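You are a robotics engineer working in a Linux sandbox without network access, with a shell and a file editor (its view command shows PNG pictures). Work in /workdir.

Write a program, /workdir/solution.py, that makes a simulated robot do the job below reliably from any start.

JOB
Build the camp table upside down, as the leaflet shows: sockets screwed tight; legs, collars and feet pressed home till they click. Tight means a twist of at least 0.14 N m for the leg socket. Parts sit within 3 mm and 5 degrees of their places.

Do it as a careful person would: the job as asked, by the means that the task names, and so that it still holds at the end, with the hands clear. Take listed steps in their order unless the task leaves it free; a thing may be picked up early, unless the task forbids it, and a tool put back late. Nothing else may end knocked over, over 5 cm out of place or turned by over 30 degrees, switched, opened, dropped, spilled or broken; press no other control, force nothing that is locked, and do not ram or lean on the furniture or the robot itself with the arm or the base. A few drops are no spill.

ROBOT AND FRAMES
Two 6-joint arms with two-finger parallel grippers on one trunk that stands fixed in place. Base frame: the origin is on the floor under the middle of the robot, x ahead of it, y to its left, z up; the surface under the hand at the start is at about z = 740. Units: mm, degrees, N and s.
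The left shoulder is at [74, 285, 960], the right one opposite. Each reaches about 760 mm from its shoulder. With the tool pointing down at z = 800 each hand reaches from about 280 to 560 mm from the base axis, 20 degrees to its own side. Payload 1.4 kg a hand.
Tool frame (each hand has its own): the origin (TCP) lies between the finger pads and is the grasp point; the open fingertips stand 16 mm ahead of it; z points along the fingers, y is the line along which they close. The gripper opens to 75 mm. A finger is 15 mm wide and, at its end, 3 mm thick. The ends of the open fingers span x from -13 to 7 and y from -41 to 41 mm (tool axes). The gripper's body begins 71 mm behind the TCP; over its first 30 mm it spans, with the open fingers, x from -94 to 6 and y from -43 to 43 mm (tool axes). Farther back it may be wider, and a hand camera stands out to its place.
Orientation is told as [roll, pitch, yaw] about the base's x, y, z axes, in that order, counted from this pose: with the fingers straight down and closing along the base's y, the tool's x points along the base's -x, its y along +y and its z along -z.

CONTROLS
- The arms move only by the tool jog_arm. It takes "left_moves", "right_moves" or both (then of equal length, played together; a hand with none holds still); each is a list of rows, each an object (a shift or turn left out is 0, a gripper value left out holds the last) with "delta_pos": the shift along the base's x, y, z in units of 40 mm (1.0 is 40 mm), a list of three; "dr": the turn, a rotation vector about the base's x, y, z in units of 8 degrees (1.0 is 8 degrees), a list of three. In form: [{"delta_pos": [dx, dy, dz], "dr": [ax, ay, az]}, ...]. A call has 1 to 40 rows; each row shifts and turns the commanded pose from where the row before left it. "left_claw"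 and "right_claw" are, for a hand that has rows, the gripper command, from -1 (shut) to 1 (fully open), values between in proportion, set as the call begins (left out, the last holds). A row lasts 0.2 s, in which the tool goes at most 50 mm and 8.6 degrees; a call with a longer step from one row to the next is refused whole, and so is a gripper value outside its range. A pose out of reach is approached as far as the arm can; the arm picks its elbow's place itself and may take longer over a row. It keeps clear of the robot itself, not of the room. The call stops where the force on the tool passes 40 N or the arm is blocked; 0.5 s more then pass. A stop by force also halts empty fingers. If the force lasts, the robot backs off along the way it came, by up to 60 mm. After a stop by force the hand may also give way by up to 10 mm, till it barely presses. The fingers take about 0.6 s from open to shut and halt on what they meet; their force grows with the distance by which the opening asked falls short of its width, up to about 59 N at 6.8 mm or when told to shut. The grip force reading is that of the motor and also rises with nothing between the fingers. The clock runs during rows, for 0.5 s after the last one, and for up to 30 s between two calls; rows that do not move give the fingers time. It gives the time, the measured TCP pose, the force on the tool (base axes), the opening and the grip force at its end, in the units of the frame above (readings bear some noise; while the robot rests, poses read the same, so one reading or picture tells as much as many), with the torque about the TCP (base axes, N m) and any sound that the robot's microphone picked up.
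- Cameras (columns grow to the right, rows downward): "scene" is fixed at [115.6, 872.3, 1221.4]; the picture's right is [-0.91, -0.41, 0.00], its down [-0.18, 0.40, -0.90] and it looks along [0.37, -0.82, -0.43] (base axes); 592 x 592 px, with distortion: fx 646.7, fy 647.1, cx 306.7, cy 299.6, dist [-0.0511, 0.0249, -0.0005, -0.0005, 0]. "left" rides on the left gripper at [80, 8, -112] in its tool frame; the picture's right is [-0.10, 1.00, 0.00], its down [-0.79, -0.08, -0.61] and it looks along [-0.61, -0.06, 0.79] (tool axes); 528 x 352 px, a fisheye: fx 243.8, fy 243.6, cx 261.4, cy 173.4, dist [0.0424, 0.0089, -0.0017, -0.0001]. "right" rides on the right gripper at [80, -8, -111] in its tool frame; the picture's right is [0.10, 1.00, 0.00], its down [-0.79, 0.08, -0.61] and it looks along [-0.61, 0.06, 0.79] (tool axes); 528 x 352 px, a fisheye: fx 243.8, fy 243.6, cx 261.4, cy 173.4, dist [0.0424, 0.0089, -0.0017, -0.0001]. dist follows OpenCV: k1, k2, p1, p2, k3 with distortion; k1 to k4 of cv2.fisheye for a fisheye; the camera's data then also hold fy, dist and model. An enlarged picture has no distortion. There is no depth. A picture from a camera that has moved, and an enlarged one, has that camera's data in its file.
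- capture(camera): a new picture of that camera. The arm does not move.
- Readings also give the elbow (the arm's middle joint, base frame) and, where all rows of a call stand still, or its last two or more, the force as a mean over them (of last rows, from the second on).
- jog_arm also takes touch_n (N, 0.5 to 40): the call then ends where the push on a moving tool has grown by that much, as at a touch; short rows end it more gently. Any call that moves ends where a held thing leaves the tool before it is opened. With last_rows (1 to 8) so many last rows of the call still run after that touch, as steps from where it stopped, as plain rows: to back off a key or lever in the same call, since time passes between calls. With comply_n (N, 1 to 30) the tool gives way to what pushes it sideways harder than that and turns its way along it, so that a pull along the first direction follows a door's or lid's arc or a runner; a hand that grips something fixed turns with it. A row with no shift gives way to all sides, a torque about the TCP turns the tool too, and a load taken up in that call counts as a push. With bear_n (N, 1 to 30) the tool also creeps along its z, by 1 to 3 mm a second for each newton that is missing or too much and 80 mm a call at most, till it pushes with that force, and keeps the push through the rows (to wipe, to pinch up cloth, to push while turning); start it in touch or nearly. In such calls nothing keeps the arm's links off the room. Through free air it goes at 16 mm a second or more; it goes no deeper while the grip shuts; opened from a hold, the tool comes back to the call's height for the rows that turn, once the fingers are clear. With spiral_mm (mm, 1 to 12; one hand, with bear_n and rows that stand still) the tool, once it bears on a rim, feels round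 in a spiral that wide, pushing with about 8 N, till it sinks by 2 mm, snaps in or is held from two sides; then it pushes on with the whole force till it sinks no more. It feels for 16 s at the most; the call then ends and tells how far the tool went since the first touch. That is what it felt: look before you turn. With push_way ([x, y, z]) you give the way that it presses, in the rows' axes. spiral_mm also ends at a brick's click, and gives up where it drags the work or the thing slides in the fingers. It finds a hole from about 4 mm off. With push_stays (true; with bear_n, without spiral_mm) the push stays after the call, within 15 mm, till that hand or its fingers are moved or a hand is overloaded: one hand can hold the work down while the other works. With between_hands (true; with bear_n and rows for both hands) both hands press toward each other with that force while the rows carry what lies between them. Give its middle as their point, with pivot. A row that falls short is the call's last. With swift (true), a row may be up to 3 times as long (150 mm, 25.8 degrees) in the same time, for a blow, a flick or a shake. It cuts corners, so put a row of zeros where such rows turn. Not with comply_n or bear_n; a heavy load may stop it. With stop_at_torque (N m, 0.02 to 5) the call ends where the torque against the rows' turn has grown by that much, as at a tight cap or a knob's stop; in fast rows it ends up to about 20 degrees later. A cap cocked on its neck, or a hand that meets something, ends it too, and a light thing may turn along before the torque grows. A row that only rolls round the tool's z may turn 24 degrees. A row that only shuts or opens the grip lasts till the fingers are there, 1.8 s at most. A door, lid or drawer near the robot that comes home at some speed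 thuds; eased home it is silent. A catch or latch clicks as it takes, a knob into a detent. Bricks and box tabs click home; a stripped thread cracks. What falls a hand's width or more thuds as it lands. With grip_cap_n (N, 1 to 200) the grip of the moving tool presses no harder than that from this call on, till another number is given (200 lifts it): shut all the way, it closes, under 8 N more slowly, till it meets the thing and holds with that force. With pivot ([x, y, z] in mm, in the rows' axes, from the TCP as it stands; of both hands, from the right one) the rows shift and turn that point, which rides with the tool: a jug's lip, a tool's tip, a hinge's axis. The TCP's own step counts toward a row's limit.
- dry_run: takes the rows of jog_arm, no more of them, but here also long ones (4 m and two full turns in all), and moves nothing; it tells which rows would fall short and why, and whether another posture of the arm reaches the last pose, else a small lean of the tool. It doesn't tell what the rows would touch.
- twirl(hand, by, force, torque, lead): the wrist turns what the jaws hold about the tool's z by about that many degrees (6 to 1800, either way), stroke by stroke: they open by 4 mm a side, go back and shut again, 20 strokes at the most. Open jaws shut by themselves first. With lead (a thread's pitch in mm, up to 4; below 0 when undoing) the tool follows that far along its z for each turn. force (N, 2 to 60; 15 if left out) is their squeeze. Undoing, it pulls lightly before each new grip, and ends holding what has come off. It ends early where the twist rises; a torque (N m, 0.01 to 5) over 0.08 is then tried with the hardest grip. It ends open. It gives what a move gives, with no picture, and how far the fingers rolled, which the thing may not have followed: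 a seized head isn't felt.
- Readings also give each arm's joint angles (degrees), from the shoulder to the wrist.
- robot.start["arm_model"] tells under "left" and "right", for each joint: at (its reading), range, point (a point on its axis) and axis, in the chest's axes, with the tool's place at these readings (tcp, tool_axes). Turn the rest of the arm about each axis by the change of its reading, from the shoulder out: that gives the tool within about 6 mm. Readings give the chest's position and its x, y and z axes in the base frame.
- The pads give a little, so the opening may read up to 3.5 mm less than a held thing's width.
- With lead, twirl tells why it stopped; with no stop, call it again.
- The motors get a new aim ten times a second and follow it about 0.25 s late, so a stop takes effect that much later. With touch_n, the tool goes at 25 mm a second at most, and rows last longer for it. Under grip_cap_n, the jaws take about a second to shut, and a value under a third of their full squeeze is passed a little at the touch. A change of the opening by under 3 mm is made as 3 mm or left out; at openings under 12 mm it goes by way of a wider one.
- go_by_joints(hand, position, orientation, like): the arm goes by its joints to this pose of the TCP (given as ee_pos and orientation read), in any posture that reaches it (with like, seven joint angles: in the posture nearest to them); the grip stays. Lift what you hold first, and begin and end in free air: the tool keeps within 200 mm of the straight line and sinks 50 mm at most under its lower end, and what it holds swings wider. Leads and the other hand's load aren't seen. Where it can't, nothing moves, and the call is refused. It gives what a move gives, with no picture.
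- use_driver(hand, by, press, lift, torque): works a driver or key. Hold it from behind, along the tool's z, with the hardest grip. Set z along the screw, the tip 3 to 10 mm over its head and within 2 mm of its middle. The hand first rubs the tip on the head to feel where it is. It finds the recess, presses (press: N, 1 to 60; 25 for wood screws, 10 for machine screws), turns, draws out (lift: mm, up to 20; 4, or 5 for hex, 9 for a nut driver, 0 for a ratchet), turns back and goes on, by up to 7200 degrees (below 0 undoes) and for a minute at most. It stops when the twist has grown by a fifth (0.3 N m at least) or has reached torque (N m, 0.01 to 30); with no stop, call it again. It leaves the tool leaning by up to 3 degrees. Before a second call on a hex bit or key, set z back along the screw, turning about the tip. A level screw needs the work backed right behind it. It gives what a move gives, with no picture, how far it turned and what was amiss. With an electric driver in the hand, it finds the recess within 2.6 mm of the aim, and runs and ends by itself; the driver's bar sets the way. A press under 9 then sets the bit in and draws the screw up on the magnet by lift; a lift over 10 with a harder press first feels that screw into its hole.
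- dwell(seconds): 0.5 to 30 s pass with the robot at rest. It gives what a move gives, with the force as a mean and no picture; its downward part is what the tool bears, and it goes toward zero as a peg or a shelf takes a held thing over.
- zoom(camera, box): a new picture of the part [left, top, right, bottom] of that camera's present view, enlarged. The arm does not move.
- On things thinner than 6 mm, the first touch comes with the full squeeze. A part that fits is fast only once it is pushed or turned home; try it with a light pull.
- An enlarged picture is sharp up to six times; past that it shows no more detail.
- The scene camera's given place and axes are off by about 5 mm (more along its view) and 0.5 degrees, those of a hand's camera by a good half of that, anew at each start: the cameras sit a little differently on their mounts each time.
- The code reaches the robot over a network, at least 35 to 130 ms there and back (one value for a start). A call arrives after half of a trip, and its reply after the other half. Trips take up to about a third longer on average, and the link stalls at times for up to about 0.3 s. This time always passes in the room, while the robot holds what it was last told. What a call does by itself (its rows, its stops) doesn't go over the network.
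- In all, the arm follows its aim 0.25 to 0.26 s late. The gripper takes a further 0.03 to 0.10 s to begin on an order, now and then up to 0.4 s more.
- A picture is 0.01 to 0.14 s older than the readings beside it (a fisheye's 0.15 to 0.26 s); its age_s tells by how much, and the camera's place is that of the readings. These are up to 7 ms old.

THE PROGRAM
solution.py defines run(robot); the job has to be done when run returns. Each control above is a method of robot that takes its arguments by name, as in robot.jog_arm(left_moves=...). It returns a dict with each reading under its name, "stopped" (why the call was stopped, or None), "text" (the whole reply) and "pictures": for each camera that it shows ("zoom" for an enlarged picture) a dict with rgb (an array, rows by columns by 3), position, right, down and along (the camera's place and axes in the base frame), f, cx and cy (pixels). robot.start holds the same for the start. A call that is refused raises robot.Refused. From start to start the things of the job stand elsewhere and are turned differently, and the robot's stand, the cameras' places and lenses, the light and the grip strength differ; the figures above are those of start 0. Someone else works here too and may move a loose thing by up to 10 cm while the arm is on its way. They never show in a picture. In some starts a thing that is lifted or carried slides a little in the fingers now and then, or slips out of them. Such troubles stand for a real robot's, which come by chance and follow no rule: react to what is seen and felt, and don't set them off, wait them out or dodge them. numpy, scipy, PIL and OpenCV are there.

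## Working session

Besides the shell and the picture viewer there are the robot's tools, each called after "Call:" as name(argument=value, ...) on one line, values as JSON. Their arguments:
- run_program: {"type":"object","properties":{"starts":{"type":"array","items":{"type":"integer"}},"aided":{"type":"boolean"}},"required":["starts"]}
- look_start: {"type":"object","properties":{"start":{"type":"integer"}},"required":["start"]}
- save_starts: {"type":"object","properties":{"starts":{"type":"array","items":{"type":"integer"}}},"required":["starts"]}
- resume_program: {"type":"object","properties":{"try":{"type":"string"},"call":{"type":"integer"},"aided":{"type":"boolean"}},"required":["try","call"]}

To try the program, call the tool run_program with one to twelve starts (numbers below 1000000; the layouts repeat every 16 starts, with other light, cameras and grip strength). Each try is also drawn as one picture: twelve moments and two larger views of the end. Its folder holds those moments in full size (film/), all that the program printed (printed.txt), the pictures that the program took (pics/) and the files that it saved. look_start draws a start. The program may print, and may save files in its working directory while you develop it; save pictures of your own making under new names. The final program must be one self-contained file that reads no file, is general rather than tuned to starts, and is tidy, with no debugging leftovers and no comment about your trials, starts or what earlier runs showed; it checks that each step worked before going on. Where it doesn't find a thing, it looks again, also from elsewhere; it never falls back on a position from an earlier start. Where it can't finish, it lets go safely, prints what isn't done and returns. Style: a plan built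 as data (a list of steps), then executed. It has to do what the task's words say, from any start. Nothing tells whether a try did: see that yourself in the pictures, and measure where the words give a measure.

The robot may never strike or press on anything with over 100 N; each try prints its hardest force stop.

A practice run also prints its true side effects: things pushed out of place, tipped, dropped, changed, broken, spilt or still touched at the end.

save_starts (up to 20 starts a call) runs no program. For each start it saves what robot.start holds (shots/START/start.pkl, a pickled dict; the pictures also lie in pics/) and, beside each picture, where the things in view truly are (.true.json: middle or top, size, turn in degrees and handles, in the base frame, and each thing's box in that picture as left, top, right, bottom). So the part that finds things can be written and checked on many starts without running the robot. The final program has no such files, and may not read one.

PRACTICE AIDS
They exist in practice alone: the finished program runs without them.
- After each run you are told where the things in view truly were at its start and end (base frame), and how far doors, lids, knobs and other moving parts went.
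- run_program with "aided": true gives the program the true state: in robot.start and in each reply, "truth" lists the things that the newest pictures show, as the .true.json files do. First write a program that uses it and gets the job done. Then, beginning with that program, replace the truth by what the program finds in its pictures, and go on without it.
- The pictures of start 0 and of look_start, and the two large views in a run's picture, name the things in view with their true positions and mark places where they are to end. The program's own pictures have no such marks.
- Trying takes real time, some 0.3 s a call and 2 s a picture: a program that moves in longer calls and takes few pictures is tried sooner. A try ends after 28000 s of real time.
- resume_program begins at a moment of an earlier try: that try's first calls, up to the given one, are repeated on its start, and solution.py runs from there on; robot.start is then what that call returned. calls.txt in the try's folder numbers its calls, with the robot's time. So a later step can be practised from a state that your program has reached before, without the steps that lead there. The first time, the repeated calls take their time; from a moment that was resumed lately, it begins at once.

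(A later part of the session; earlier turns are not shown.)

```bash
cd /workdir; cat src/i_skills.py
```

```text
# ---------------------------------------------------------------- the work

THREAD, FIRM_TWIST = 1080.0, 0.45
HANDY_RANGE = (335.0, 560.0)
ATTEMPTS = 6


@dataclass(frozen=True)
class Step:
    kind: str
    slot: int
    action: str


class Builder:
    def __init__(self, robot):
        pictures = robot.start["pictures"]
        seats = {hand: inverse(read_pose(robot.start, hand)) @ camera_pose(pictures[hand]) for hand in HANDS}
        self.link, self.belief = Link(robot), Belief(seats)
        self.arms = {hand: Arm(self.link, hand, self.belief) for hand in HANDS}
        self.world = World(self.belief, self.arms)
        self.last_seen, self.surveyed, self.clicks_counted = None, [], 0

    # ---- getting about

    def other(self, arm):
        return self.arms["left" if arm.hand == "right" else "right"]

    def nearer_arm(self, point):
        return self.arms["left" if point[1] > 60 else "right"]

    def travel(self, arm, joints):
        if not self.attempt(self.park, self.other(arm)):
            self.park(arm)
            self.park(self.other(arm))
        self.drive(arm, joints)

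    def drive(self, arm, joints):
        part = self.world.held(arm.hand)
        for margin in (18, 12, 7):
            path = find_path(self.world, arm.hand, joints, arm.width, part and (part.kind, part.local), margin)
            if path is not None:
                return arm.follow(path, 2 * margin)
        raise Setback(f"no clear path for the {arm.hand} arm")

    def park(self, arm, postures=PARKED):
        if norm(arm.joints - postures[arm.hand]) > 8:
            self.drive(arm, postures[arm.hand])

    def back_off(self, arm):
        arm.aim, arm.grasp = arm.reading, None
        arm.slide(self.world.standoff(arm.hand, arm.tool))

    # ---- looking

    def look(self, arm, view=None):
        """Corrects the belief from a picture, a wide one unless given, allowing for the top having been pushed."""
        view, belief = view or arm.capture(), self.belief
        state, covariance = belief.state.copy(), belief.covariance.copy()
        self.world.mask(view)
        for pushed in (0, 5, 15, 15):
            belief.loosen("top", pushed * np.array([0.3, 1, 1]))
            if belief.observe(view, arm.hand, arm.joints):
                return view
            if pushed == 15 and (top := find_top([view], BOARD_HEIGHT)) is not None:
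                belief.state[belief.slots["top"]] = top[:3]
        belief.state, belief.covariance = state, covariance
        return view

    def watch(self, arm):
        """Has the other hand see where this one has pushed the top; returns how far it was turned clockwise."""
        watcher, before = self.other(arm), self.belief.value("top")[0]
        self.belief.loosen("top", [1.5, 3, 3])
        self.look(watcher, watcher.zoom(carry(self.belief.top, block((*-TOP_HALF, 0), (*TOP_HALF, 0)))))
        return before - self.belief.value("top")[0]

    def lookouts(self, arm, targets, distance, count, eyes=(), skip=(), beside=None):
        """Takes a hand's camera to several views of some points and yields each wide picture."""
        eyes = list(eyes)
        for _ in range(count):
            for joints in viewpoints(self.world, arm.hand, targets, distance, eyes, skip, beside)[:3]:
                try:
                    (self.drive if beside else self.travel)(arm, joints)
                except Setback:
                    continue
                view = self.look(arm)
                eyes.append(view.frame[:3, 3])
                yield view
                break

    def close_up(self, arm, points, skip):
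        view = arm.zoom(points)
        self.world.mask(view, skip, view.distance(np.mean(points, 0)) + 5)
        return view

    def get_bearings(self):
        """Finds the top, and calibrates both arms and their cameras against it."""
        scene = self.link.call("capture", camera="scene")["pictures"]["scene"]
        views = [View(scene, camera_pose(scene))] + [arm.capture() for arm in self.arms.values()]
        for arm in self.arms.values():
            if find_top(views, BOARD_HEIGHT) is None:
                arm.follow([WATCHING[arm.hand]], 20)
                views.append(arm.capture())
        if (top := find_top(views, BOARD_HEIGHT)) is None:
            raise Setback("the table top can't be found")
        self.belief.begin(top)
        for hand, arm in self.arms.items():
            middle = self.belief.top[:3, 3] + (0, -60 * SIDE[hand], 0)
            fits = [arm.find_fingers() for _ in self.lookouts(arm, [middle], 260, 4)]
            if not any(fit.quality > 0.45 for fit in fits):
                raise Setback(f"the {hand} fingers don't stand out in the pictures")
            self.belief.eyes[hand] = inverse(max(fits, key=lambda fit: fit.quality).frame) @ self.belief.seats[hand]
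        if norm((self.belief.top - self.belief.board)[:3, 3]) > 12:
            raise Setback("the pictures of the board and the top don't agree")

    def missing(self, kinds):
        return [kind for kind in kinds if sum(part.kind == kind for part in self.world.parts) < STOCK[kind]]

    def inspect(self, arm, view, doubts, first=()):
        """Notes the missing parts that a wide picture shows clearly or bears out; adds what may be one to the doubts."""
        world = self.world
        for point, kinds in [*first, *suspects(world, view)][:24]:
            if not self.missing(kinds) or world.room(balls(point, 0)) < 5:
                continue
            close = view if SHAPES[kinds[0]].long else self.close_up(arm, point + block((-44, -44, -12), (44, 44, 20)), ())
            kind, fit = identify(world, close, point, kinds)
            seen = Sighting(kind, fit, shown(close, kind, fit.frame), view.frame[:3, 3])
            overlaps = world.room(np.vstack([carry_balls(fit.frame, part_balls(kind)), balls(seen.middle, 3)])) < -3
            if overlaps or not self.missing([kind]):
                continue
            backers = [other for other in doubts if seen.bears_out(other)]
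            if seen.clear or backers:
                world.parts.append(Part(kind))
                world.put(world.parts[-1], max(seen, *backers, seen, key=lambda one: one.fit.quality * one.share).fit.frame)
            elif fit.quality > 0.45:
                doubts.append(seen)

    def survey(self, kinds):
        """Looks over the table, and again at whatever was in doubt, until all parts of these kinds are known."""
        def look_at(target, eyes=(), first=()):
            eyes = [*eyes, *(eye for place, eye in self.surveyed if norm(place - target) < 50)]
            for arm in (self.nearer_arm(target), self.other(self.nearer_arm(target))):
                for view in self.lookouts(arm, [target], 220, 1, eyes) if self.missing(kinds) else ():
                    self.surveyed.append((target, view.frame[:3, 3]))
                    return self.inspect(arm, view, doubts, first)

        rounds, doubts, checked = [list(carry(self.belief.board, np.c_[some, np.zeros(len(some))])) for some in SURVEY], [], []
        if self.last_seen is not None:
            near, self.last_seen = np.r_[self.last_seen[:2], BOARD_HEIGHT], None
            places = sorted(sum(rounds, [near]), key=lambda place: norm(place - near))
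            rounds = [places[:1], places[1:4], places[4:9], places[9:]]
        for places in rounds:
            for place in places:
                look_at(place)
            for _ in range(4):
                unsure = [one for one in doubts
                          if self.world.room(balls(one.middle, 0)) > 5 and self.missing(LOOKALIKES[one.kind])
                          and sum(norm(one.middle - place) < 25 for place in checked) < 1 + (one.fit.quality > 0.7)]
                if unsure:
                    best = max(unsure, key=lambda one: one.fit.quality * (1 + one.share))
                    checked.append(best.middle)
                    eyes = [one.eye for one in doubts if norm(one.middle - best.middle) < 25]
                    look_at(best.middle, eyes, [(best.middle, LOOKALIKES[best.kind])])

    def remeasure(self, arm, part):
        """Measures a part again from where the camera is; returns whether it was seen well."""
        world, shape = self.world, SHAPES[part.kind]
        around = carry(world.frame(part), shape.vertices[::12])
        around = np.vstack([around + step for step in block((-9, -9, -4), (9, 9, 4 if part.slot is None else 25))])
        view = self.close_up(arm, around, [part] + (part.slot is not None) * world.stack(part))
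        fit = refit(world, view, part)
        seen = fit.quality > FAIR_FIT[part.kind] - 0.12 and shown(view, part.kind, fit.frame) > 0.25
        if seen:
            world.put(part, fit.frame)
        return seen

    def confirm(self, arm, part):
        """Makes sure with a hand's camera, from several sides if need be, that a part is in its place; else forgets it."""
        world = self.world
        self.belief.loosen("top", [1, 2, 2])
        here = [self.look(arm)] * int(in_view(carry(inverse(arm.tool), [world.middle(part)]), arm.width)[0])
        views = self.lookouts(arm, [world.middle(part)], 220, 2, [view.frame[:3, 3] for view in here], world.stack(part))
        if not any(self.remeasure(arm, part) for _ in itertools.chain(here, views)):
            self.last_seen = world.middle(part) if self.last_seen is None else self.last_seen
            world.parts.remove(part)
            raise Setback(f"a {part.kind} isn't where it should be")

    def measure_hold(self, arm, part):
        """Measures how a part sits in the fingers, where it may have slid or swung; returns whether it was seen well."""
        shape, tool, before = SHAPES[part.kind], arm.tool, self.world.frame(part)
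        view = self.close_up(arm, carry(before, shape.vertices[::12]), [part])
        covariance = doubt([0.3, 3, 0.3], [0.7, 0.3, 0.7], tool[:3, :3]) + doubt(0, [0, 0, 2.5])
        fit = fit_shape([view], shape.pieces, before, covariance, inverse(part.local)[:3, 3])
        fit = unless_slipped(fit, [view], shape, tool, part.local)
        self.world.put(part, fit.frame, arm.hand)
        return fit.quality > 0.45

    def gauge(self, arm, part, supports):
        """Measures a held part against what it goes on, with the other hand's camera as a second eye.

        Returns the covariance of its least certain opening's place, seen from above.
        """
        world, shape, shots = self.world, SHAPES[part.kind], []

        def shoot(viewer):
            for support in supports:
                if in_view(carry(inverse(viewer.tool), [world.mouth(support)]), viewer.width)[0]:
                    around = world.mouth(support) + block((-20, -20, -20), (20, 20, 45))
                    shots.append((self.close_up(viewer, around, [part, *world.stack(support)]), support))

        mouths = np.array([world.mouth(support) for support in supports])
        eyes = [carry(arm.tool, EYE[:3, 3])] if in_view(carry(inverse(arm.tool), mouths), arm.width).any() else []
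        fit = covariance = None
        for k, wide in enumerate(self.lookouts(self.other(arm), mouths, 230, 4, eyes, [part, *supports], arm)):
            for viewer in [self.other(arm)] + [arm] * (k == 0):
                shoot(viewer)
            views = []
            for view, support in shots:
                found = anchored(view.without(shape.pieces, world.frame(part), 3), SHAPES[support.kind], world.frame(support))
                if found:
                    found.hidden = view.hidden
                    views.append(found)
            guesses = [arm.tool @ spin(EY, swing) @ part.local for swing in ((0, -4, 4, -8, 8) if shape.long else (0,))]
            fit = fit_eyes(views, shape, guesses[0]) if shape.rod else best_fit(views, shape.pieces, guesses, doubt(1.5, 2.5))
            fit = unless_slipped(fit, views, shape, arm.tool, part.local)
            covariance = max((fit.scatter(opening) for opening in shape.openings), key=np.trace)
            repeated = k > 0 and any(angle(eye - mouths.mean(0), wide.frame[:3, 3] - mouths.mean(0)) < 10 for eye in eyes)
            if fit.quality > 0.5 and (np.linalg.eigvalsh(covariance)[-1] < (0.55 + 0.15 * k) ** 2 or repeated):
                break
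            eyes.append(wide.frame[:3, 3])
        if fit is not None and fit.quality > 0.45:
            world.put(part, fit.frame, arm.hand)
            return covariance
        if not self.measure_hold(arm, part):
            raise Setback(f"the {part.kind} can't be made out in the fingers")
        return 3.0 * np.eye(2)

    # ---- handling

    def grasp(self, part, move):
        """Comes up to a part, measures it again if it is loose, and closes the fingers on it."""
        def turned_over():
            return norm(twist_between(planned, world.frame(part))[:3]) > 20

        arm, grasp, world, planned = self.arms[move.hand], move.grasp, self.world, self.world.frame(part)
        arm.grip(grasp.opening)
        standoff = inverse(planned) @ world.standoff(arm.hand, planned @ move.pick)
        for doubted in (False, True):
            self.travel(arm, self.belief.joints_for(arm.hand, world.frame(part) @ standoff))
            self.look(arm)
            if part.slot is not None or self.remeasure(arm, part) or doubted:
                break
            self.confirm(arm, part)
            if turned_over():
                break
        tool = world.frame(part) @ move.pick
        joints = self.belief.joints_for(arm.hand, tool)[None]
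        gap = world.gaps(world.obstacles(arm.hand, [part]), arm.hand, joints, grasp.opening)
        if turned_over() or gap < 0 or joint_room(joints) < 1:
            raise Outdated(f"the {part.kind} needs another grip where it lies now")
        arm.grasp = grasp
        arm.slide(world.frame(part) @ standoff @ shift(z=14), 2.5)
        arm.slide(tool, 1.5)
        part.refuge = (part.base, part.local, part.slot)
        part.base, part.local = arm.hand, inverse(grasp.frame)
        arm.pinch(SHAPES[part.kind].squeeze)
        part.local = shift(*(inverse(arm.tool) @ tool)[:3, 3] * (1, 0, 1)) @ part.local
        return arm

    def hold_of(self, arm, part):
        return [replace(arm.grasp, frame=inverse(part.local))]

    def hover(self, arm, part, stance):
        """Carries a held part to over a stance; returns the tool's pose as a function of the part's height above it."""
        world = self.world
        options = (Stance(world, part, world.frame(stance), supports=stance.supports, force=stance.force, spare=spare,
                          choices=self.hold_of(arm, part)).best(arm.hand) for spare in (0, -2.5))
        tool = next((tool for cost, tool in options if np.isfinite(cost)), None)
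        if tool is None:
            raise Setback(f"the {part.kind} can't be put there as it is held")
        local = inverse(world.base(stance.base)) @ tool @ part.local

        def above(height):
            return moved(world.base(stance.base) @ local, height * UP) @ inverse(part.local)

        self.travel(arm, self.belief.joints_for(arm.hand, above(stance.rise)))
        part.refuge = (stance.base, local, stance.supports[0].slot if stance.supports else None)
        self.look(arm)
        self.measure_hold(arm, part)
        arm.slide(above(stance.rise if stance.supports else 5), 2.5 if stance.supports else 2.0)
        return above

    def place(self, arm, part, stance):
        """Lowers a held part into a stance; returns the tool's pose at which it is all down."""
        above = self.hover(arm, part, stance)
        if not stance.supports:
            arm.lower(above(0), -1)
            return above(0)
        mouth, stop = stance.rise - HOVER, THREAD / 300 if part.kind == "socket" else -1
        for _ in range(3):
            axis = part.local[:3, 2]
            covariance = self.gauge(arm, part, stance.supports)
            if angle(axis, part.local[:3, 2]) > 12:
                above = self.hover(arm, part, stance)
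                covariance = self.gauge(arm, part, stance.supports)
            arm.slide(above(mouth + 3.5), 1.3)
            mouths = np.array([self.world.mouth(support) for support in stance.supports])
            if arm.seek(above(mouth), mouths, min(6, 0.45 * (mouth - stop)), covariance):
                part.slot = stance.supports[0].slot
                if arm.lower(above(0), stop) < mouth - min(25, (mouth - stop) / 2):
                    return above(0)
            arm.ease()
            arm.slide(above(stance.rise + 10 * bool(SHAPES[part.kind].rod)), 2.5)
            part.slot = None
            self.belief.loosen("top", [0.7, 2, 2])
        raise Setback(f"the {part.kind} didn't go on")

    def release(self, arm, part, frame):
        """Lets go of a part, which comes to rest at this pose, and backs off."""
        arm.ease()
        arm.grip(arm.grasp.opening)
        self.world.put(part, frame)
        self.back_off(arm)

    def carry_out(self, part, move):
        """Picks a part up and lowers it onto the move's target; returns the arm and the tool's pose there."""
        arm = self.grasp(part, move)
        arm.slide(moved(arm.tool, LIFT * UP))
        return arm, self.place(arm, part, move.target)

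    def shift_aside(self, part, move):
        arm, seat = self.carry_out(part, move)
        self.release(arm, part, seat @ part.local)

    def make_room(self, parts):
        """Gets one of some parts that can't be taken out into the open, or else moves what is in its way."""
        for way, part in itertools.product((rough_move, clearing_move), parts):
            if found := way(self.world, part):
                return self.shift_aside(*found)
        for part in parts:
            self.confirm(self.nearer_arm(self.world.middle(part)), part)
        raise Setback(f"no {parts[0].kind} can be reached")

    def fetch_early(self, plan):
        """Moves the small parts that the frame would shut in to where they stay within reach."""
        for _ in range(4):
            if parts := hemmed_in(self.world, plan):
                if not self.attempt(self.make_room, parts):
                    self.recover()

    def goals(self, part, step):
        frame = self.belief.top @ home(step.kind, step.slot)
        supports = [self.world.fitted(*support) for support in supports_of(step.kind, step.slot)]
        return [Stance(self.world, part, moved(frame, short * UP), supports=supports, force=16 * (step.action == "press"),
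                       extra=short / 25) for short in ((0, 20, 40) if step.action == "thread" else (0,))]

    def deliver(self, step):
        """Starts a part on its seat, regripping and making room as needed; ends holding it there."""
        world, target = self.world, (self.belief.top @ home(step.kind, step.slot))[:3, 3]
        order = {part: norm(world.middle(part) - target) + 200 * world.whim * CHANCE.random() for part in world.parts}
        for _ in range(10):
            if not world.loose(step.kind):
                self.survey([step.kind])
            parts = sorted(world.loose(step.kind), key=lambda part: order.get(part, 0))
            if not parts:
                raise Setback(f"no {step.kind} can be found")
            routes = ((part, route(world, part, self.goals(part, step))) for part in parts)
            part, moves = next(((part, moves) for part, moves in routes if moves), (None, []))
            with contextlib.suppress(Outdated):
                if len(moves) == 1:
                    return part, *self.carry_out(part, moves[0])
                if moves:
                    order[part] = -1
                    self.shift_aside(part, moves[0])
                else:
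                    self.make_room(parts)
        raise Setback(f"no grip takes the {step.kind} to its place")

    def left_on(self, step):
        """The part that an earlier attempt has left on its seat, if any."""
        part = self.world.fitted(step.kind, step.slot)
        if part:
            self.confirm(self.nearer_arm(self.world.middle(part)), part)
        return part

    # ---- fastening

    def bring_in_reach(self, arm, part):
        """Drags the top by the socket on a corner that is hard to reach, where that undoes the turn that tightening gives it."""
        corner = self.world.frame(part)[:3, 3]
        way = np.clip(np.clip(corner[0], *HANDY_RANGE) - corner[0], -55, 55) * EX
        if norm(way) > 15 and np.cross(corner - self.belief.top[:3, 3], way)[2] > 0:
            self.belief.drag_top(corner, arm.drag(way))
            self.look(arm)

    def tighten(self, arm, tools):
        """Turns a socket on with the full grip; returns whether the top turned along or the wrist felt a firm stop."""
        arm.slide(tools(0), 2.0)
        arm.pinch()
        along, twists = [], [0.0]
        for turn in range(8, 37, 4):
            arm.play([arm.pushing(tools(turn), 1.5)])
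            twists.append(arm.reply[arm.hand + "_moment"][2])
            along.append(self.watch(arm))
            if tight := along[-1] > 1.5 or sum(along) > 2.3 or min(twists[-2:]) > FIRM_TWIST:
                break
        arm.play([arm.reading_for(tools(turn))], rest=0)
        arm.grip(arm.grasp.opening)
        return tight

    def screw(self, step):
        """Spins a socket down with fingers that slip once it is seated, then tightens it."""
        world, part, seat = self.world, self.left_on(step), home(step.kind, step.slot)
        if part is None:
            part, arm, _ = self.deliver(step)
            self.bring_in_reach(arm, part)
            self.release(arm, part, self.belief.top @ seat @ shift(z=THREAD / 300))
            self.confirm(self.other(arm), part)
        part.local = seat @ shift(z=max(0.0, THREAD - part.turned) / 300)
        origin = world.frame(part)[:3, 3]
        hand, grasp, spins = longest_stroke(world, part, pose(at=origin))
        arm = self.arms[hand]

        def tools(turns):
            return pose(at=world.frame(part)[:3, 3]) @ spin(UP, spins[0] - turns) @ grasp.frame

        arm.grip(grasp.opening)
        self.travel(arm, self.belief.joints_for(hand, world.standoff(hand, tools(0))))
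        self.park(self.other(arm), WATCHING)
        self.look(arm)
        arm.grasp, squeeze, most = grasp, LIGHT_GRIP, part.turned + 2 * THREAD
        while not part.done:
            if part.turned > most:
                raise Setback("the socket doesn't get tight")
            arm.slide(tools(0), 2.0)
            arm.pinch(squeeze)
            run = np.linspace(0, spins[0] - spins[-1], 2 + int((spins[0] - spins[-1]) / 7.5))
            homeward = np.clip(0.6 * (origin - world.frame(part)[:3, 3]), -4, 4) * (1, 1, 0)
            turned = arm.twist(moved(tools(run), np.outer(run / run[-1], homeward)))
            arm.grip(grasp.opening)
            part.turned += turned
            part.local = seat @ shift(z=max(0.0, THREAD - part.turned) / 300)
            self.watch(arm)
            arm.play(arm.reading_for(tools(run[run < turned + 4][::-1])))
            if part.turned > THREAD + 60:
                part.done, squeeze = self.tighten(arm, tools), min(squeeze + 2, 2 * LIGHT_GRIP)
        self.back_off(arm)

    def press(self, step):
        """Presses a part home, harder and harder till it clicks."""
        part = self.left_on(step)
        if part is None:
            part, arm, seat = self.deliver(step)
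        else:
            arm = self.grasp(part, firmest_move(self.world, part))
            seat = arm.tool
        if SHAPES[part.kind].squeeze < FIRM_GRIP:
            arm.pinch(FIRM_GRIP)
        part.done = self.link.clicks > self.clicks_counted or arm.press(seat, TRAVEL[part.kind])
        if not part.done and arm.holding and arm.strayed(seat):
            arm.ease()
            arm.slide(moved(arm.tool, (TRAVEL[part.kind] + LIFT) * UP))
            part.slot = None
            raise Setback(f"the {part.kind} slid off its seat")
        self.release(arm, part, self.belief.top @ home(step.kind, step.slot))
        if not part.done:
            raise Setback(f"the {part.kind} didn't click")

    def thread(self, step):
        """Slides a brace down two legs."""
        world, part, seat = self.world, self.left_on(step), home(step.kind, step.slot)

        def stuck():
            return carry(inverse(seat) @ part.local, SHAPES[part.kind].openings)[:, 2].max() > 6

        if part is None or stuck():
            if part is None:
                part, arm, _ = self.deliver(step)
            else:
                arm = self.grasp(part, firmest_move(world, part))
                tool = self.belief.top @ seat @ inverse(part.local)
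                if arm.lower(tool, -1) > 6:
                    arm.slide(moved(tool, (TRAVEL[part.kind] + LIFT) * UP), 4.0)
                    part.slot = None
                    self.place(arm, part, self.goals(part, step)[0])
            self.release(arm, part, self.belief.top @ seat)
            self.confirm(self.other(arm), part)
            if stuck():
                raise Setback(f"the {part.kind} is stuck on the legs")
        part.local, part.done = seat, True

    # ---- the whole job

    def put_away(self, arm, part):
        """Sets a held part down in the handiest place, if need be just as it is held."""
        world, hold, frame = self.world, self.hold_of(arm, part), self.world.frame(part)
        options = list(stages(world, part, world.middle(part), hold))
        options += [Stance(world, part, world.rest(part.kind, moved(frame, spot - world.middle(part))), extra=3, choices=hold)
                    for spot in free_spots(world, part, [world.middle(part)] * 3)]
        stance = min(options, key=lambda stance: stance.best(arm.hand)[0] + world.whim * CHANCE.random())
        self.release(arm, part, self.place(arm, part, stance) @ part.local)

    def free_hand(self, arm):
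        """Has a hand let go of what it holds, or see where that has got to if it has slipped out."""
        part = self.world.held(arm.hand)
        arm.ease()
        if part and not arm.holding:
            self.last_seen = self.world.middle(part)
            part.base, part.local, part.slot = part.refuge
            self.release(arm, part, self.world.frame(part))
            self.confirm(arm, part)
        elif part and part.slot is None:
            self.attempt(arm.slide, moved(arm.tool, 25 * UP))
            self.put_away(arm, part)
        elif part:
            self.release(arm, part, self.world.frame(part))
        elif arm.grasp:
            arm.grip(arm.grasp.opening)
            self.back_off(arm)

    def recover(self):
        """Frees both hands after a setback, sees where the top is, and looks for what has gone missing."""
        for arm in list(self.arms.values()) * 4:
            if arm.grasp:
                self.attempt(self.free_hand, arm)
        self.belief.loosen("top", [1.5, 3, 3])
        middle = self.belief.top[:3, 3]
        list(self.lookouts(self.nearer_arm(middle), [middle], 260, 1))
        if self.last_seen is not None:
            self.attempt(self.survey, STOCK)

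    def attempt(self, action, *arguments):
        """Tells whether an action went through; a fit that breaks down counts as a setback too."""
        try:
            action(*arguments)
        except (Setback, ValueError) as setback:
            print(f"Setback: {setback}.")
            return False
        return True

    def perform(self, step):
        self.clicks_counted = self.link.clicks
        getattr(self, step.action)(step)

    def build(self, plan):
        """Works through the plan, kind by kind; a step that fails is put off and tried another way."""
        for kind, steps in itertools.groupby(plan, lambda step: step.kind):
            if kind not in TOPPINGS:
                self.fetch_early(plan)
            waiting = [(step, 0) for step in steps]
            while waiting:
                step, failures = waiting.pop(0)
                if failures == ATTEMPTS:
                    return
                self.world.whim = 0.4 * failures
                if not self.attempt(self.perform, step):
                    waiting.append((step, failures + 1))
                    self.recover()

    def finish(self, plan):
        """Takes the hands out of the way and tells what isn't done."""
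        for arm in self.arms.values():
            if not self.world.held(arm.hand):
                self.attempt(self.park, arm)
        undone = [step for step in plan if not getattr(self.world.fitted(step.kind, step.slot), "done", False)]
        names = ", ".join(f"{step.kind} at corner {step.slot}" for step in undone)
        print(f"Not done: {names}." if undone else "The table is built.")


PLAN = ([Step("socket", slot, "screw") for slot in (1, 0, 2, 3)]
        + [Step("leg", slot, "press") for slot in (1, 0, 3, 2)]
        + [Step("long brace", slot, "thread") for slot in (0, 2)]
        + [Step("short brace", slot, "thread") for slot in (0, 1)]
        + [Step("collar", slot, "press") for slot in (1, 0, 3, 2)]
        + [Step("foot", slot, "press") for slot in (1, 0, 3, 2)])


def run(robot):
    builder = Builder(robot)
    if any(builder.attempt(builder.get_bearings) for _ in range(3)):
        builder.attempt(builder.survey, STOCK)
        builder.build(PLAN)
    builder.finish(PLAN)
```

```bash
cd /workdir; cat src/f_world.py src/b_shapes.py
```

```text
# ---------------------------------------------------------------- what stands where

TRUNK = (np.eye(4), (-100, -440, 800), (170, 440, 880))
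ARM_BASES = [(MOUNT[hand] - 80 * UP, MOUNT[hand] + 70 * UP, 55) for hand in HANDS]
PARKED = {hand: np.array([0.0, -15.0, 65.0, 80.0, 90.0, 0.0]) for hand in HANDS}
WATCHING = {hand: backward(hand, pointing(40 * SIDE[hand], 10, MOUNT[hand] + (230, 50, 90))) for hand in HANDS}


@dataclass(eq=False)
class Part:
    """A thing with its pose relative to the board, the top or a hand; the slot is the corner it is on.

    While it is held, its refuge is the base, pose and slot that it may fall back to.
    """
    kind: str
    base: str = "board"
    local: np.ndarray = None
    slot: int = None
    turned: float = 0.0
    done: bool = False
    refuge: tuple = None


def balls(points, radius):
    points = np.reshape(points, (-1, 3))
    return np.c_[points, np.full(len(points), radius)]


def spaced(start, end, step):
    return np.linspace(start, end, 2 + int(np.max(np.abs(np.subtract(end, start))) / step))


@functools.cache
def hand_balls(width):
    """Balls (x, y, z, radius) that cover the fingers, the gripper and its camera, in the tool frame."""
    sections, cover = np.array(FINGER)[::-1], []
    for z in (16, 12, 8, 3, -3, -11, -19, -27, -35, -44, -53, -58, -63):
        least, front, back = (np.interp(z, sections[:, 0], sections[:, k]) for k in (1, 2, 3))
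        step, radius, least = (5, 0, least) if z > -12 else (11, 2, np.interp(z, (-63, -27, -12), (-94, -54, -26)))
        face = np.vstack([spaced((7, 0, z), (least, 0, z), step), spaced((7, front, z), (least, back, z), step)])
        cover += [balls((face + [0, width / 2, 0]) * [1, side, 1], radius) for side in (1, -1)]
    half = max(43, width / 2 + 26) - 7
    for z in (-71, -93):
        cover.append(balls([(x, y, z) for x in spaced(-87, 0, 16) for y in spaced(-half, half, 16)], 11))
    cover.append(balls(spaced((-TOOL_OFFSET, 0, -120), (-TOOL_OFFSET, 0, -190), 25), 36))
    cover.append(balls(spaced((-10, 0, -128), (75, 0, -122), 12), 13))
    cover.append(balls(carry(EYE, [(x, y, z) for x in (-15, 0, 15) for y in (-15, 0, 15) for z in (-5, -18)]), 7))
    return np.vstack(cover)


@functools.cache
def part_balls(kind):
    cover = []
    for start, end, radius in SHAPES[kind].cylinders:
        axis = spaced(start, end, 7)
        thin = radius < 9
        cover.append(balls(axis if thin else axis[:, None] + np.c_[radius * RING[::4], np.zeros(12)], radius * thin))
    return np.vstack(cover)


def carry_balls(frames, cover):
    centres = cover[:, :3] @ np.swapaxes(frames[..., :3, :3], -1, -2) + frames[..., None, :3, 3]
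    return np.concatenate([centres, np.broadcast_to(cover[:, 3:], centres.shape[:-1] + (1,))], -1)


def link_balls(hand, joints):
    """Balls that cover the elbow, the forearm and the wrist."""
    _, points, axes = chain(hand, joints)
    elbow, wrist, cross = (points[..., k, :] for k in (2, 3, 4))
    centres = [elbow + share * (wrist - elbow) for share in np.linspace(0, 1, 6)]
    centres += [cross, cross - 62 * SIDE[hand] * axes[..., 4, :]]
    return np.concatenate([np.stack(centres, -2), np.full(elbow.shape[:-1] + (len(centres), 1), 48.0)], -1)


def bulk_balls(hand, joints, tools):
    """Balls that cover an arm and its gripper, without the fingers."""
    cover = hand_balls(0)
    return np.concatenate([carry_balls(tools, cover[cover[:, 3] > 2]), link_balls(hand, joints)], -2)


def signed_distance(beyond):
    return norm(np.maximum(beyond, 0)) + np.minimum(beyond.max(-1), 0)


class Obstacles:
    """Boxes (frame, low corner, high corner) and cylinders (start, end, radius)."""

    FAR = 25.0

    def __init__(self, boxes, cylinders):
        self.boxes = [(inverse(frame @ shift(*np.add(low, high) / 2)), np.subtract(high, low) / 2)
                      for frame, low, high in boxes]
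        starts, ends, self.radii = (np.array(column, float) for column in zip(*cylinders))
        self.centres, self.axes, self.halves = (starts + ends) / 2, unit(ends - starts), norm(ends - starts) / 2

    def gap(self, covers):
        """The least distance from each set of balls to any obstacle, up to FAR."""
        gaps = np.full(len(covers), self.FAR)
        for first in range(0, len(covers), 64):
            some = covers[first:first + 64].astype(np.float32)
            points, radii = some[..., :3].reshape(-1, 3), some[..., 3].ravel()
            least = np.full(len(points), self.FAR, np.float32)
            for back, half in self.boxes:
                beyond = np.abs(points @ back[:3, :3].T.astype(np.float32) + back[:3, 3].astype(np.float32)) - half
                near = np.flatnonzero(np.maximum(np.maximum(beyond[:, 0], beyond[:, 1]), beyond[:, 2]) < radii + self.FAR)
                least[near] = np.minimum(least[near], signed_distance(beyond[near]) - radii[near])
            reach = np.hypot(self.halves, self.radii) + self.FAR
            rows, k = np.nonzero(cdist(points, self.centres) < reach + radii[:, None])
            offset = points[rows] - self.centres[k]
            along = np.sum(offset * self.axes[k], -1)
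            aside = norm(offset - along[:, None] * self.axes[k])
            distance = signed_distance(np.c_[aside - self.radii[k], np.abs(along) - self.halves[k]]) - radii[rows]
            np.minimum.at(least, rows, distance.astype(np.float32))
            gaps[first:first + 64] = least.reshape(len(some), -1).min(1)
        return gaps


class World:
    """The known things. Whim is how much chance the planner adds to its costs, to try another way after a setback."""

    def __init__(self, belief, arms):
        self.belief, self.arms, self.whim = belief, arms, 0.0
        self.parts = [Part(kind, "board", shift(*cup)) for cup in CUPS for kind in ("cup", "leg")]
        self.parts += [Part("stud", "top", shift(*corner, TOP_THICK), slot) for slot, corner in enumerate(CORNERS)]
        self.parts += [Part(kind, "board", shift(0, y, 7)) for kind, y in CRADLES]

    def base(self, name):
        return self.arms[name].tool if name in HANDS else getattr(self.belief, name)

    def frame(self, part):
        return self.base(part.base) @ part.local

    def mouth(self, part):
        return carry(self.frame(part), SHAPES[part.kind].mouth)

    def middle(self, part):
        return carry(self.frame(part), SHAPES[part.kind].middle)

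    def ground(self, frame, radius=0.0):
        return "top" if self.level(frame[:3, 3], radius) > self.belief.board[2, 3] else "board"

    def put(self, part, frame, hand=None):
        part.base = hand or self.ground(frame)
        part.local = inverse(self.base(part.base)) @ frame

    def without(self, parts):
        world = copy.copy(self)
        world.parts = [part for part in self.parts if part not in parts]
        return world

    def fitted(self, kind, slot):
        return next((part for part in self.parts if (part.kind, part.slot) == (kind, slot)), None)

    def stack(self, part):
        """A part and whatever shares its upright axis."""
        return [other for other in self.parts if norm((self.frame(other) - self.frame(part))[:2, 3]) < 6]

    def level(self, points, radius=0.0):
        """The height of the highest surface within a radius of each point."""
        board, top = self.belief.board, self.belief.top
        on_top, on_board = ((np.abs(carry(inverse(frame), points)[..., :2]) < half + radius).all(-1)
                            for frame, half in ((top, TOP_HALF), (board, BOARD_HALF)))
        return board[2, 3] + np.where(on_top, TOP_THICK, np.where(on_board, 0, -BOARD_THICK))

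    def rest(self, kind, frame, radius=0.0):
        """This pose, raised or lowered until the part touches what is under it."""
        corners = carry(frame, SHAPES[kind].vertices)
        corners = np.vstack([corners, (corners[len(RING):] + corners[:-len(RING)]) / 2])
        return moved(frame, UP * (self.level(corners, radius) - corners[:, 2]).max())

    def room(self, cover):
        """How far some balls are from the nearest known thing."""
        return self.obstacles(surfaces=False).gap(cover[None])[0]

    def loose(self, kind):
        return [part for part in self.parts if part.kind == kind and part.slot is None]

    def held(self, hand):
        return next((part for part in self.parts if part.base == hand), None)

    def mask(self, view, skip=(), within=np.inf):
        """Hides the arms and the known things, as far as they are within a distance of the camera."""
        bodies = [carry(self.belief.board @ LEAFLET[0], block(*LEAFLET[1:]))]
        bodies += [carry(self.frame(part), vertices[::1 + len(vertices) // 16]) for part in self.parts
                   if part not in skip for _, vertices in SHAPES[part.kind].pieces]
        for arm in self.arms.values():
            bodies += [ball[:3] + block((-35,) * 3, (35,) * 3) for ball in link_balls(arm.hand, arm.joints)[:6]]
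            if view.distance(self.belief.camera(arm.hand, arm.joints)[:3, 3]) > 30:
                bodies += [carry(arm.tool, vertices) for vertices in hand_pieces(arm.width) + [CAMERA_BODY]]
        for vertices in bodies:
            if view.distance(vertices.mean(0)) < within:
                view.hide(vertices, 2.5)

    def obstacles(self, hand=None, skip=(), surfaces=True, postures=None):
        """What is in a hand's way now, or once the other arm has taken up one of these postures."""
        board, top = self.belief.board, self.belief.top
        boxes = [TRUNK, (board @ LEAFLET[0], *LEAFLET[1:]), (board, (-900, -900, -500), (900, TABLE_LOW[1] + 10, 900))]
        if surfaces:
            boxes += [(board, (TABLE_LOW[0], -900, -90), (900, 900, -BOARD_THICK)),
                      (board, (*-BOARD_HALF, -20), (*BOARD_HALF, 0)), (top, (*-TOP_HALF, -9), (*TOP_HALF, TOP_THICK))]
        cylinders = [(*carry(self.frame(part), [start, end]), radius) for part in self.parts
                     if part not in skip and part.base != hand for start, end, radius in SHAPES[part.kind].cylinders]
        cylinders += [(*carry(top, [(x, -100, TOP_THICK), (x, 100, TOP_THICK)]), 3.5) for x in (-43, 43)]
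        cylinders += [(*carry(board, [(x, y, 0), (x, y, 14)]), 9) for kind, y in CRADLES
                      for x in (18 - SHAPES[kind].rod, SHAPES[kind].rod - 18)]
        for other in self.arms.values():
            if hand and other.hand != hand:
                joints = postures[other.hand] if postures else other.joints
                points, tool = chain(other.hand, joints)[1], self.belief.tool(other.hand, joints)
                cylinders += [(points[k], points[k + 1] + 40 * unit(points[k + 1] - points[k]), 65) for k in (1, 2, 3)]
                cylinders += [(*carry(tool, [(-44, 0, -200), (-30, 0, 20)]), 100),
                              (*carry(tool, [(0, 0, -120), (115, 0, -120)]), 40)]
        return Obstacles(boxes, cylinders + ARM_BASES)

    def standoff(self, hand, tool):
        """A tool pose drawn back, within reach, till nothing is between the fingers or near their tips."""
        tools = np.array([tool @ shift(z=-back) for back in np.arange(0, 100, 12)])
        tools = tools[:max(1, np.cumprod(joint_room(self.belief.joints_for(hand, tools, 2)) > 1).sum())]
        fingers = hand_balls(0)[hand_balls(0)[:, 3] <= 2]
        clear = self.obstacles(hand, surfaces=False, postures=PARKED).gap(carry_balls(tools, fingers)) > 8
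        least = min(3, len(tools) - 1)
        return tools[least + clear[least:].argmax()]

    def gaps(self, obstacles, hand, joints, width, load=None, spare=0.0):
        """Clearances of an arm in these postures; load is the kind and tool-frame pose of what it holds."""
        cover = hand_balls(round(width))
        cover = cover + np.outer(cover[:, 3] > 0, [0, 0, 0, spare])
        if load:
            cover = np.vstack([cover, carry_balls(load[1], part_balls(load[0]))])
        tools = self.belief.tool(hand, joints)
        return obstacles.gap(np.concatenate([carry_balls(tools, cover), link_balls(hand, joints)], -2))


# ---------------------------------------------------------------- the kit and the hands

# Heights are counted from the board's face, places from the middle of the board or the top.
BOARD_HALF, BOARD_THICK = np.array([155.0, 418.5]), 11.0
BOARD_HEIGHT = 740 + BOARD_THICK
TABLE_LOW, TABLE_HIGH = np.array([-200.0, -620.0]), np.array([450.0, 620.0])
TOP_HALF, TOP_THICK = np.array([115.0, 160.0]), 6.0
STOCK = {"socket": 4, "leg": 4, "long brace": 2, "short brace": 2, "collar": 4, "foot": 4}
TOPPINGS = ("collar", "foot")
CORNERS = [(85.0, -130.0), (85.0, 130.0), (-85.0, -130.0), (-85.0, 130.0)]
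CUPS = [(115.0, -212.0 - 57 * k) for k in range(4)]
CRADLES = [("short brace", 211.0), ("short brace", 269.0), ("long brace", 327.0), ("long brace", 385.0)]
LEAFLET = (shift(170, 0, -BOARD_THICK) @ spin(EY, 25), (0, -235, 0), (200, 235, 340))
RING = np.stack([np.cos(np.arange(48) * math.pi / 24), np.sin(np.arange(48) * math.pi / 24)], -1)


def lathe(material, profile, frame=np.eye(4)):
    """Convex pieces (material, vertices) of a turned shape given as (radius, height) pairs."""
    rings = [carry(frame, np.c_[r * RING, np.full(len(RING), z)]) for r, z in profile]
    return [(material, np.vstack(pair)) for pair in zip(rings, rings[1:])]


def block(low, high):
    return np.array(list(itertools.product(*zip(low, high))), float)


@dataclass
class Shape:
    """Convex pieces for vision, cylinders for collisions, and what matters for gripping it.

    The bands (from, to, diameter) lie along z; in a brace, whose eyes lie a rod's length to each
    side, along x. The tilts are those in which it rests on a level surface.
    """
    pieces: list
    cylinders: list
    height: float
    bands: list = ()
    rod: float = 0.0
    eyes: list = ()
    symmetries: np.ndarray = field(default_factory=lambda: spin(UP, np.arange(0, 360, 10)))
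    tilts: tuple = (0,)
    squeeze: float = 200.0

    @property
    def middle(self):
        return np.array([0, 0, self.height / 2])

    @property
    def long(self):
        return self.rod > 0 or self.height > 50

    @property
    def mouth(self):
        return self.height * UP

    @property
    def openings(self):
        """The middles of the openings that go on first."""
        return np.outer([-1, 1] if self.rod else [0], self.rod * EX)

    @property
    def vertices(self):
        return np.vstack([vertices for _, vertices in self.pieces])


def turned(profiles, steps, bands=(), **more):
    pieces = [piece for material, profile in profiles for piece in lathe(material, profile)]
    cylinders = [((0, 0, low), (0, 0, high), diameter / 2) for low, high, diameter in steps]
    return Shape(pieces, cylinders, steps[-1][1], bands or steps, **more)


def brace_shape(half):
    rod = lathe("steel", [(3.5, z) for z in np.linspace(25 - half, half - 25, 5)], shift(z=5) @ spin(EY, 90))
    cylinders, eyes = [((25 - half, 0, 5), (half - 25, 0, 5), 3.5)], []
    for end in (-1, 1):
        ring = lathe("dark", [(11.3, 0), (12, 0.7), (12, 9.3), (11.3, 10)], shift(x=end * half))
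        eyes.append(ring + [("dark", block((end * (half - 25), -5, 0.5), (end * (half - 11), 5, 9.5)))])
        cylinders.append(((end * half, 0, 0), (end * half, 0, 10), 12))
        cylinders.append(((end * (half - 25), 0, 5), (end * (half - 11), 0, 5), 6))
    return Shape(sum(eyes, rod), cylinders, 10, [(26 - half, half - 26, 7)], half, eyes, spin(UP, [0, 180]))


SHAPES = {
    "socket": turned([("dark", [(14.85, 0), (14.85, 14), (12, 20.3), (12, 39.4), (11.5, 40)])],
                     [(0, 16, 30), (16, 20, 27), (20, 40, 24)], [(0, 14, 30), (20, 40, 24)], tilts=(0, 96.4, 180)),
    "leg": turned([("orange", [(6.5, 0), (8, 1.5), (8, 45), (8, 87.5), (7.5, 88)]),
                   ("steel", [(6, 88), (6, 125), (6, 158), (4.5, 160)])],
                  [(0, 88, 16), (88, 160, 12)], tilts=(90,)),
    "collar": turned([("blue", [(10.4, 0), (11, 0.6), (11, 11.4), (10.4, 12)])], [(0, 12, 22)], tilts=(0, 90)),
    "foot": turned([("rubber", [(10.1, 0), (10.1, 12.6), (11.5, 17.6), (11.5, 21)]), ("cap", [(11.5, 21), (9.8, 22.7)])],
                   [(0, 14, 20.2), (14, 22.7, 23)], [(0, 12.6, 20.2), (15.5, 22, 23)], tilts=(0, 85.4, 180), squeeze=6),
    "long brace": brace_shape(130),
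    "short brace": brace_shape(85),
    "stud": turned([("steel", [(3.9, 0), (3.9, 9.8), (2.8, 11.2)])], [(0, 11.2, 8)]),
    "cup": turned([("steel", [(13, 0), (13, 22)])], [(0, 22, 26)]),
}


def resting(kind, tilt, heading, at):
    """The pose of a part that rests at this tilt, its middle over a point of a level surface."""
    shape = SHAPES[kind]
    frame = spin(UP, heading) @ spin(EY, tilt) @ shift(*-shape.middle)
    return moved(frame, at - UP * carry(frame, shape.vertices)[:, 2].min())


# Cross sections of a finger from its tip back: z, least x, and its thickness at the front and back edges.
FINGER = [(16, -5.6, 2.7, 2.7), (-11.4, -25.4, 7.6, 5), (-35, -39.3, 17.2, 10), (-53, -68, 25, 18), (-63, -94, 26, 22)]
EYE = pose(rotation(-37.6 * EY) @ rotation(90 * UP), (80, 0, -112))
CAMERA_BODY = block((7, -22, -140), (105, 22, -105))


def finger_pieces(width, sections=FINGER):
    """Both fingers as convex pieces in the tool frame."""
    rings = [np.array([(7, 0, z), (x, 0, z), (7, front, z), (x, back, z)]) + [0, width / 2, 0]
             for z, x, front, back in sections]
    return [np.vstack(pair) * [1, side, 1] for side in (1, -1) for pair in zip(rings, rings[1:])]


def hand_pieces(width):
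    half = max(45, width / 2 + 26)
    body = [block((-94, -half, -74), (7, half, -63)), block((-94, -43, -101), (7, 43, -74))]
    body += [vertices for _, vertices in lathe("dark", [(31, -200), (31, -101)], shift(x=-TOOL_OFFSET))]
    return finger_pieces(width) + body


# How far above the top's face the parts belong, and how far they slide onto what they are put on.
LEG_FLOOR = 18.0
SEATS = {"socket": 0, "leg": LEG_FLOOR, "long brace": LEG_FLOOR + 85, "short brace": LEG_FLOOR + 95,
         "collar": LEG_FLOOR + 106, "foot": LEG_FLOOR + 146}
TRAVEL = {kind: {"socket": 11.2, "leg": 40}.get(kind, LEG_FLOOR + 160) - seat for kind, seat in SEATS.items()}


def supports_of(kind, slot):
    """The kinds and slots of what a part is put on."""
    slots = [slot, slot + (1 if kind == "long brace" else 2)] if SHAPES[kind].rod else [slot]
    return [({"socket": "stud", "leg": "socket"}.get(kind, "leg"), k) for k in slots]


def home(kind, slot):
    x, y = CORNERS[slot]
    height = TOP_THICK + SEATS[kind]
    if kind == "long brace":
        return shift(x, 0, height) @ spin(UP, 90)
    return shift(x * (kind != "short brace"), y, height)
```

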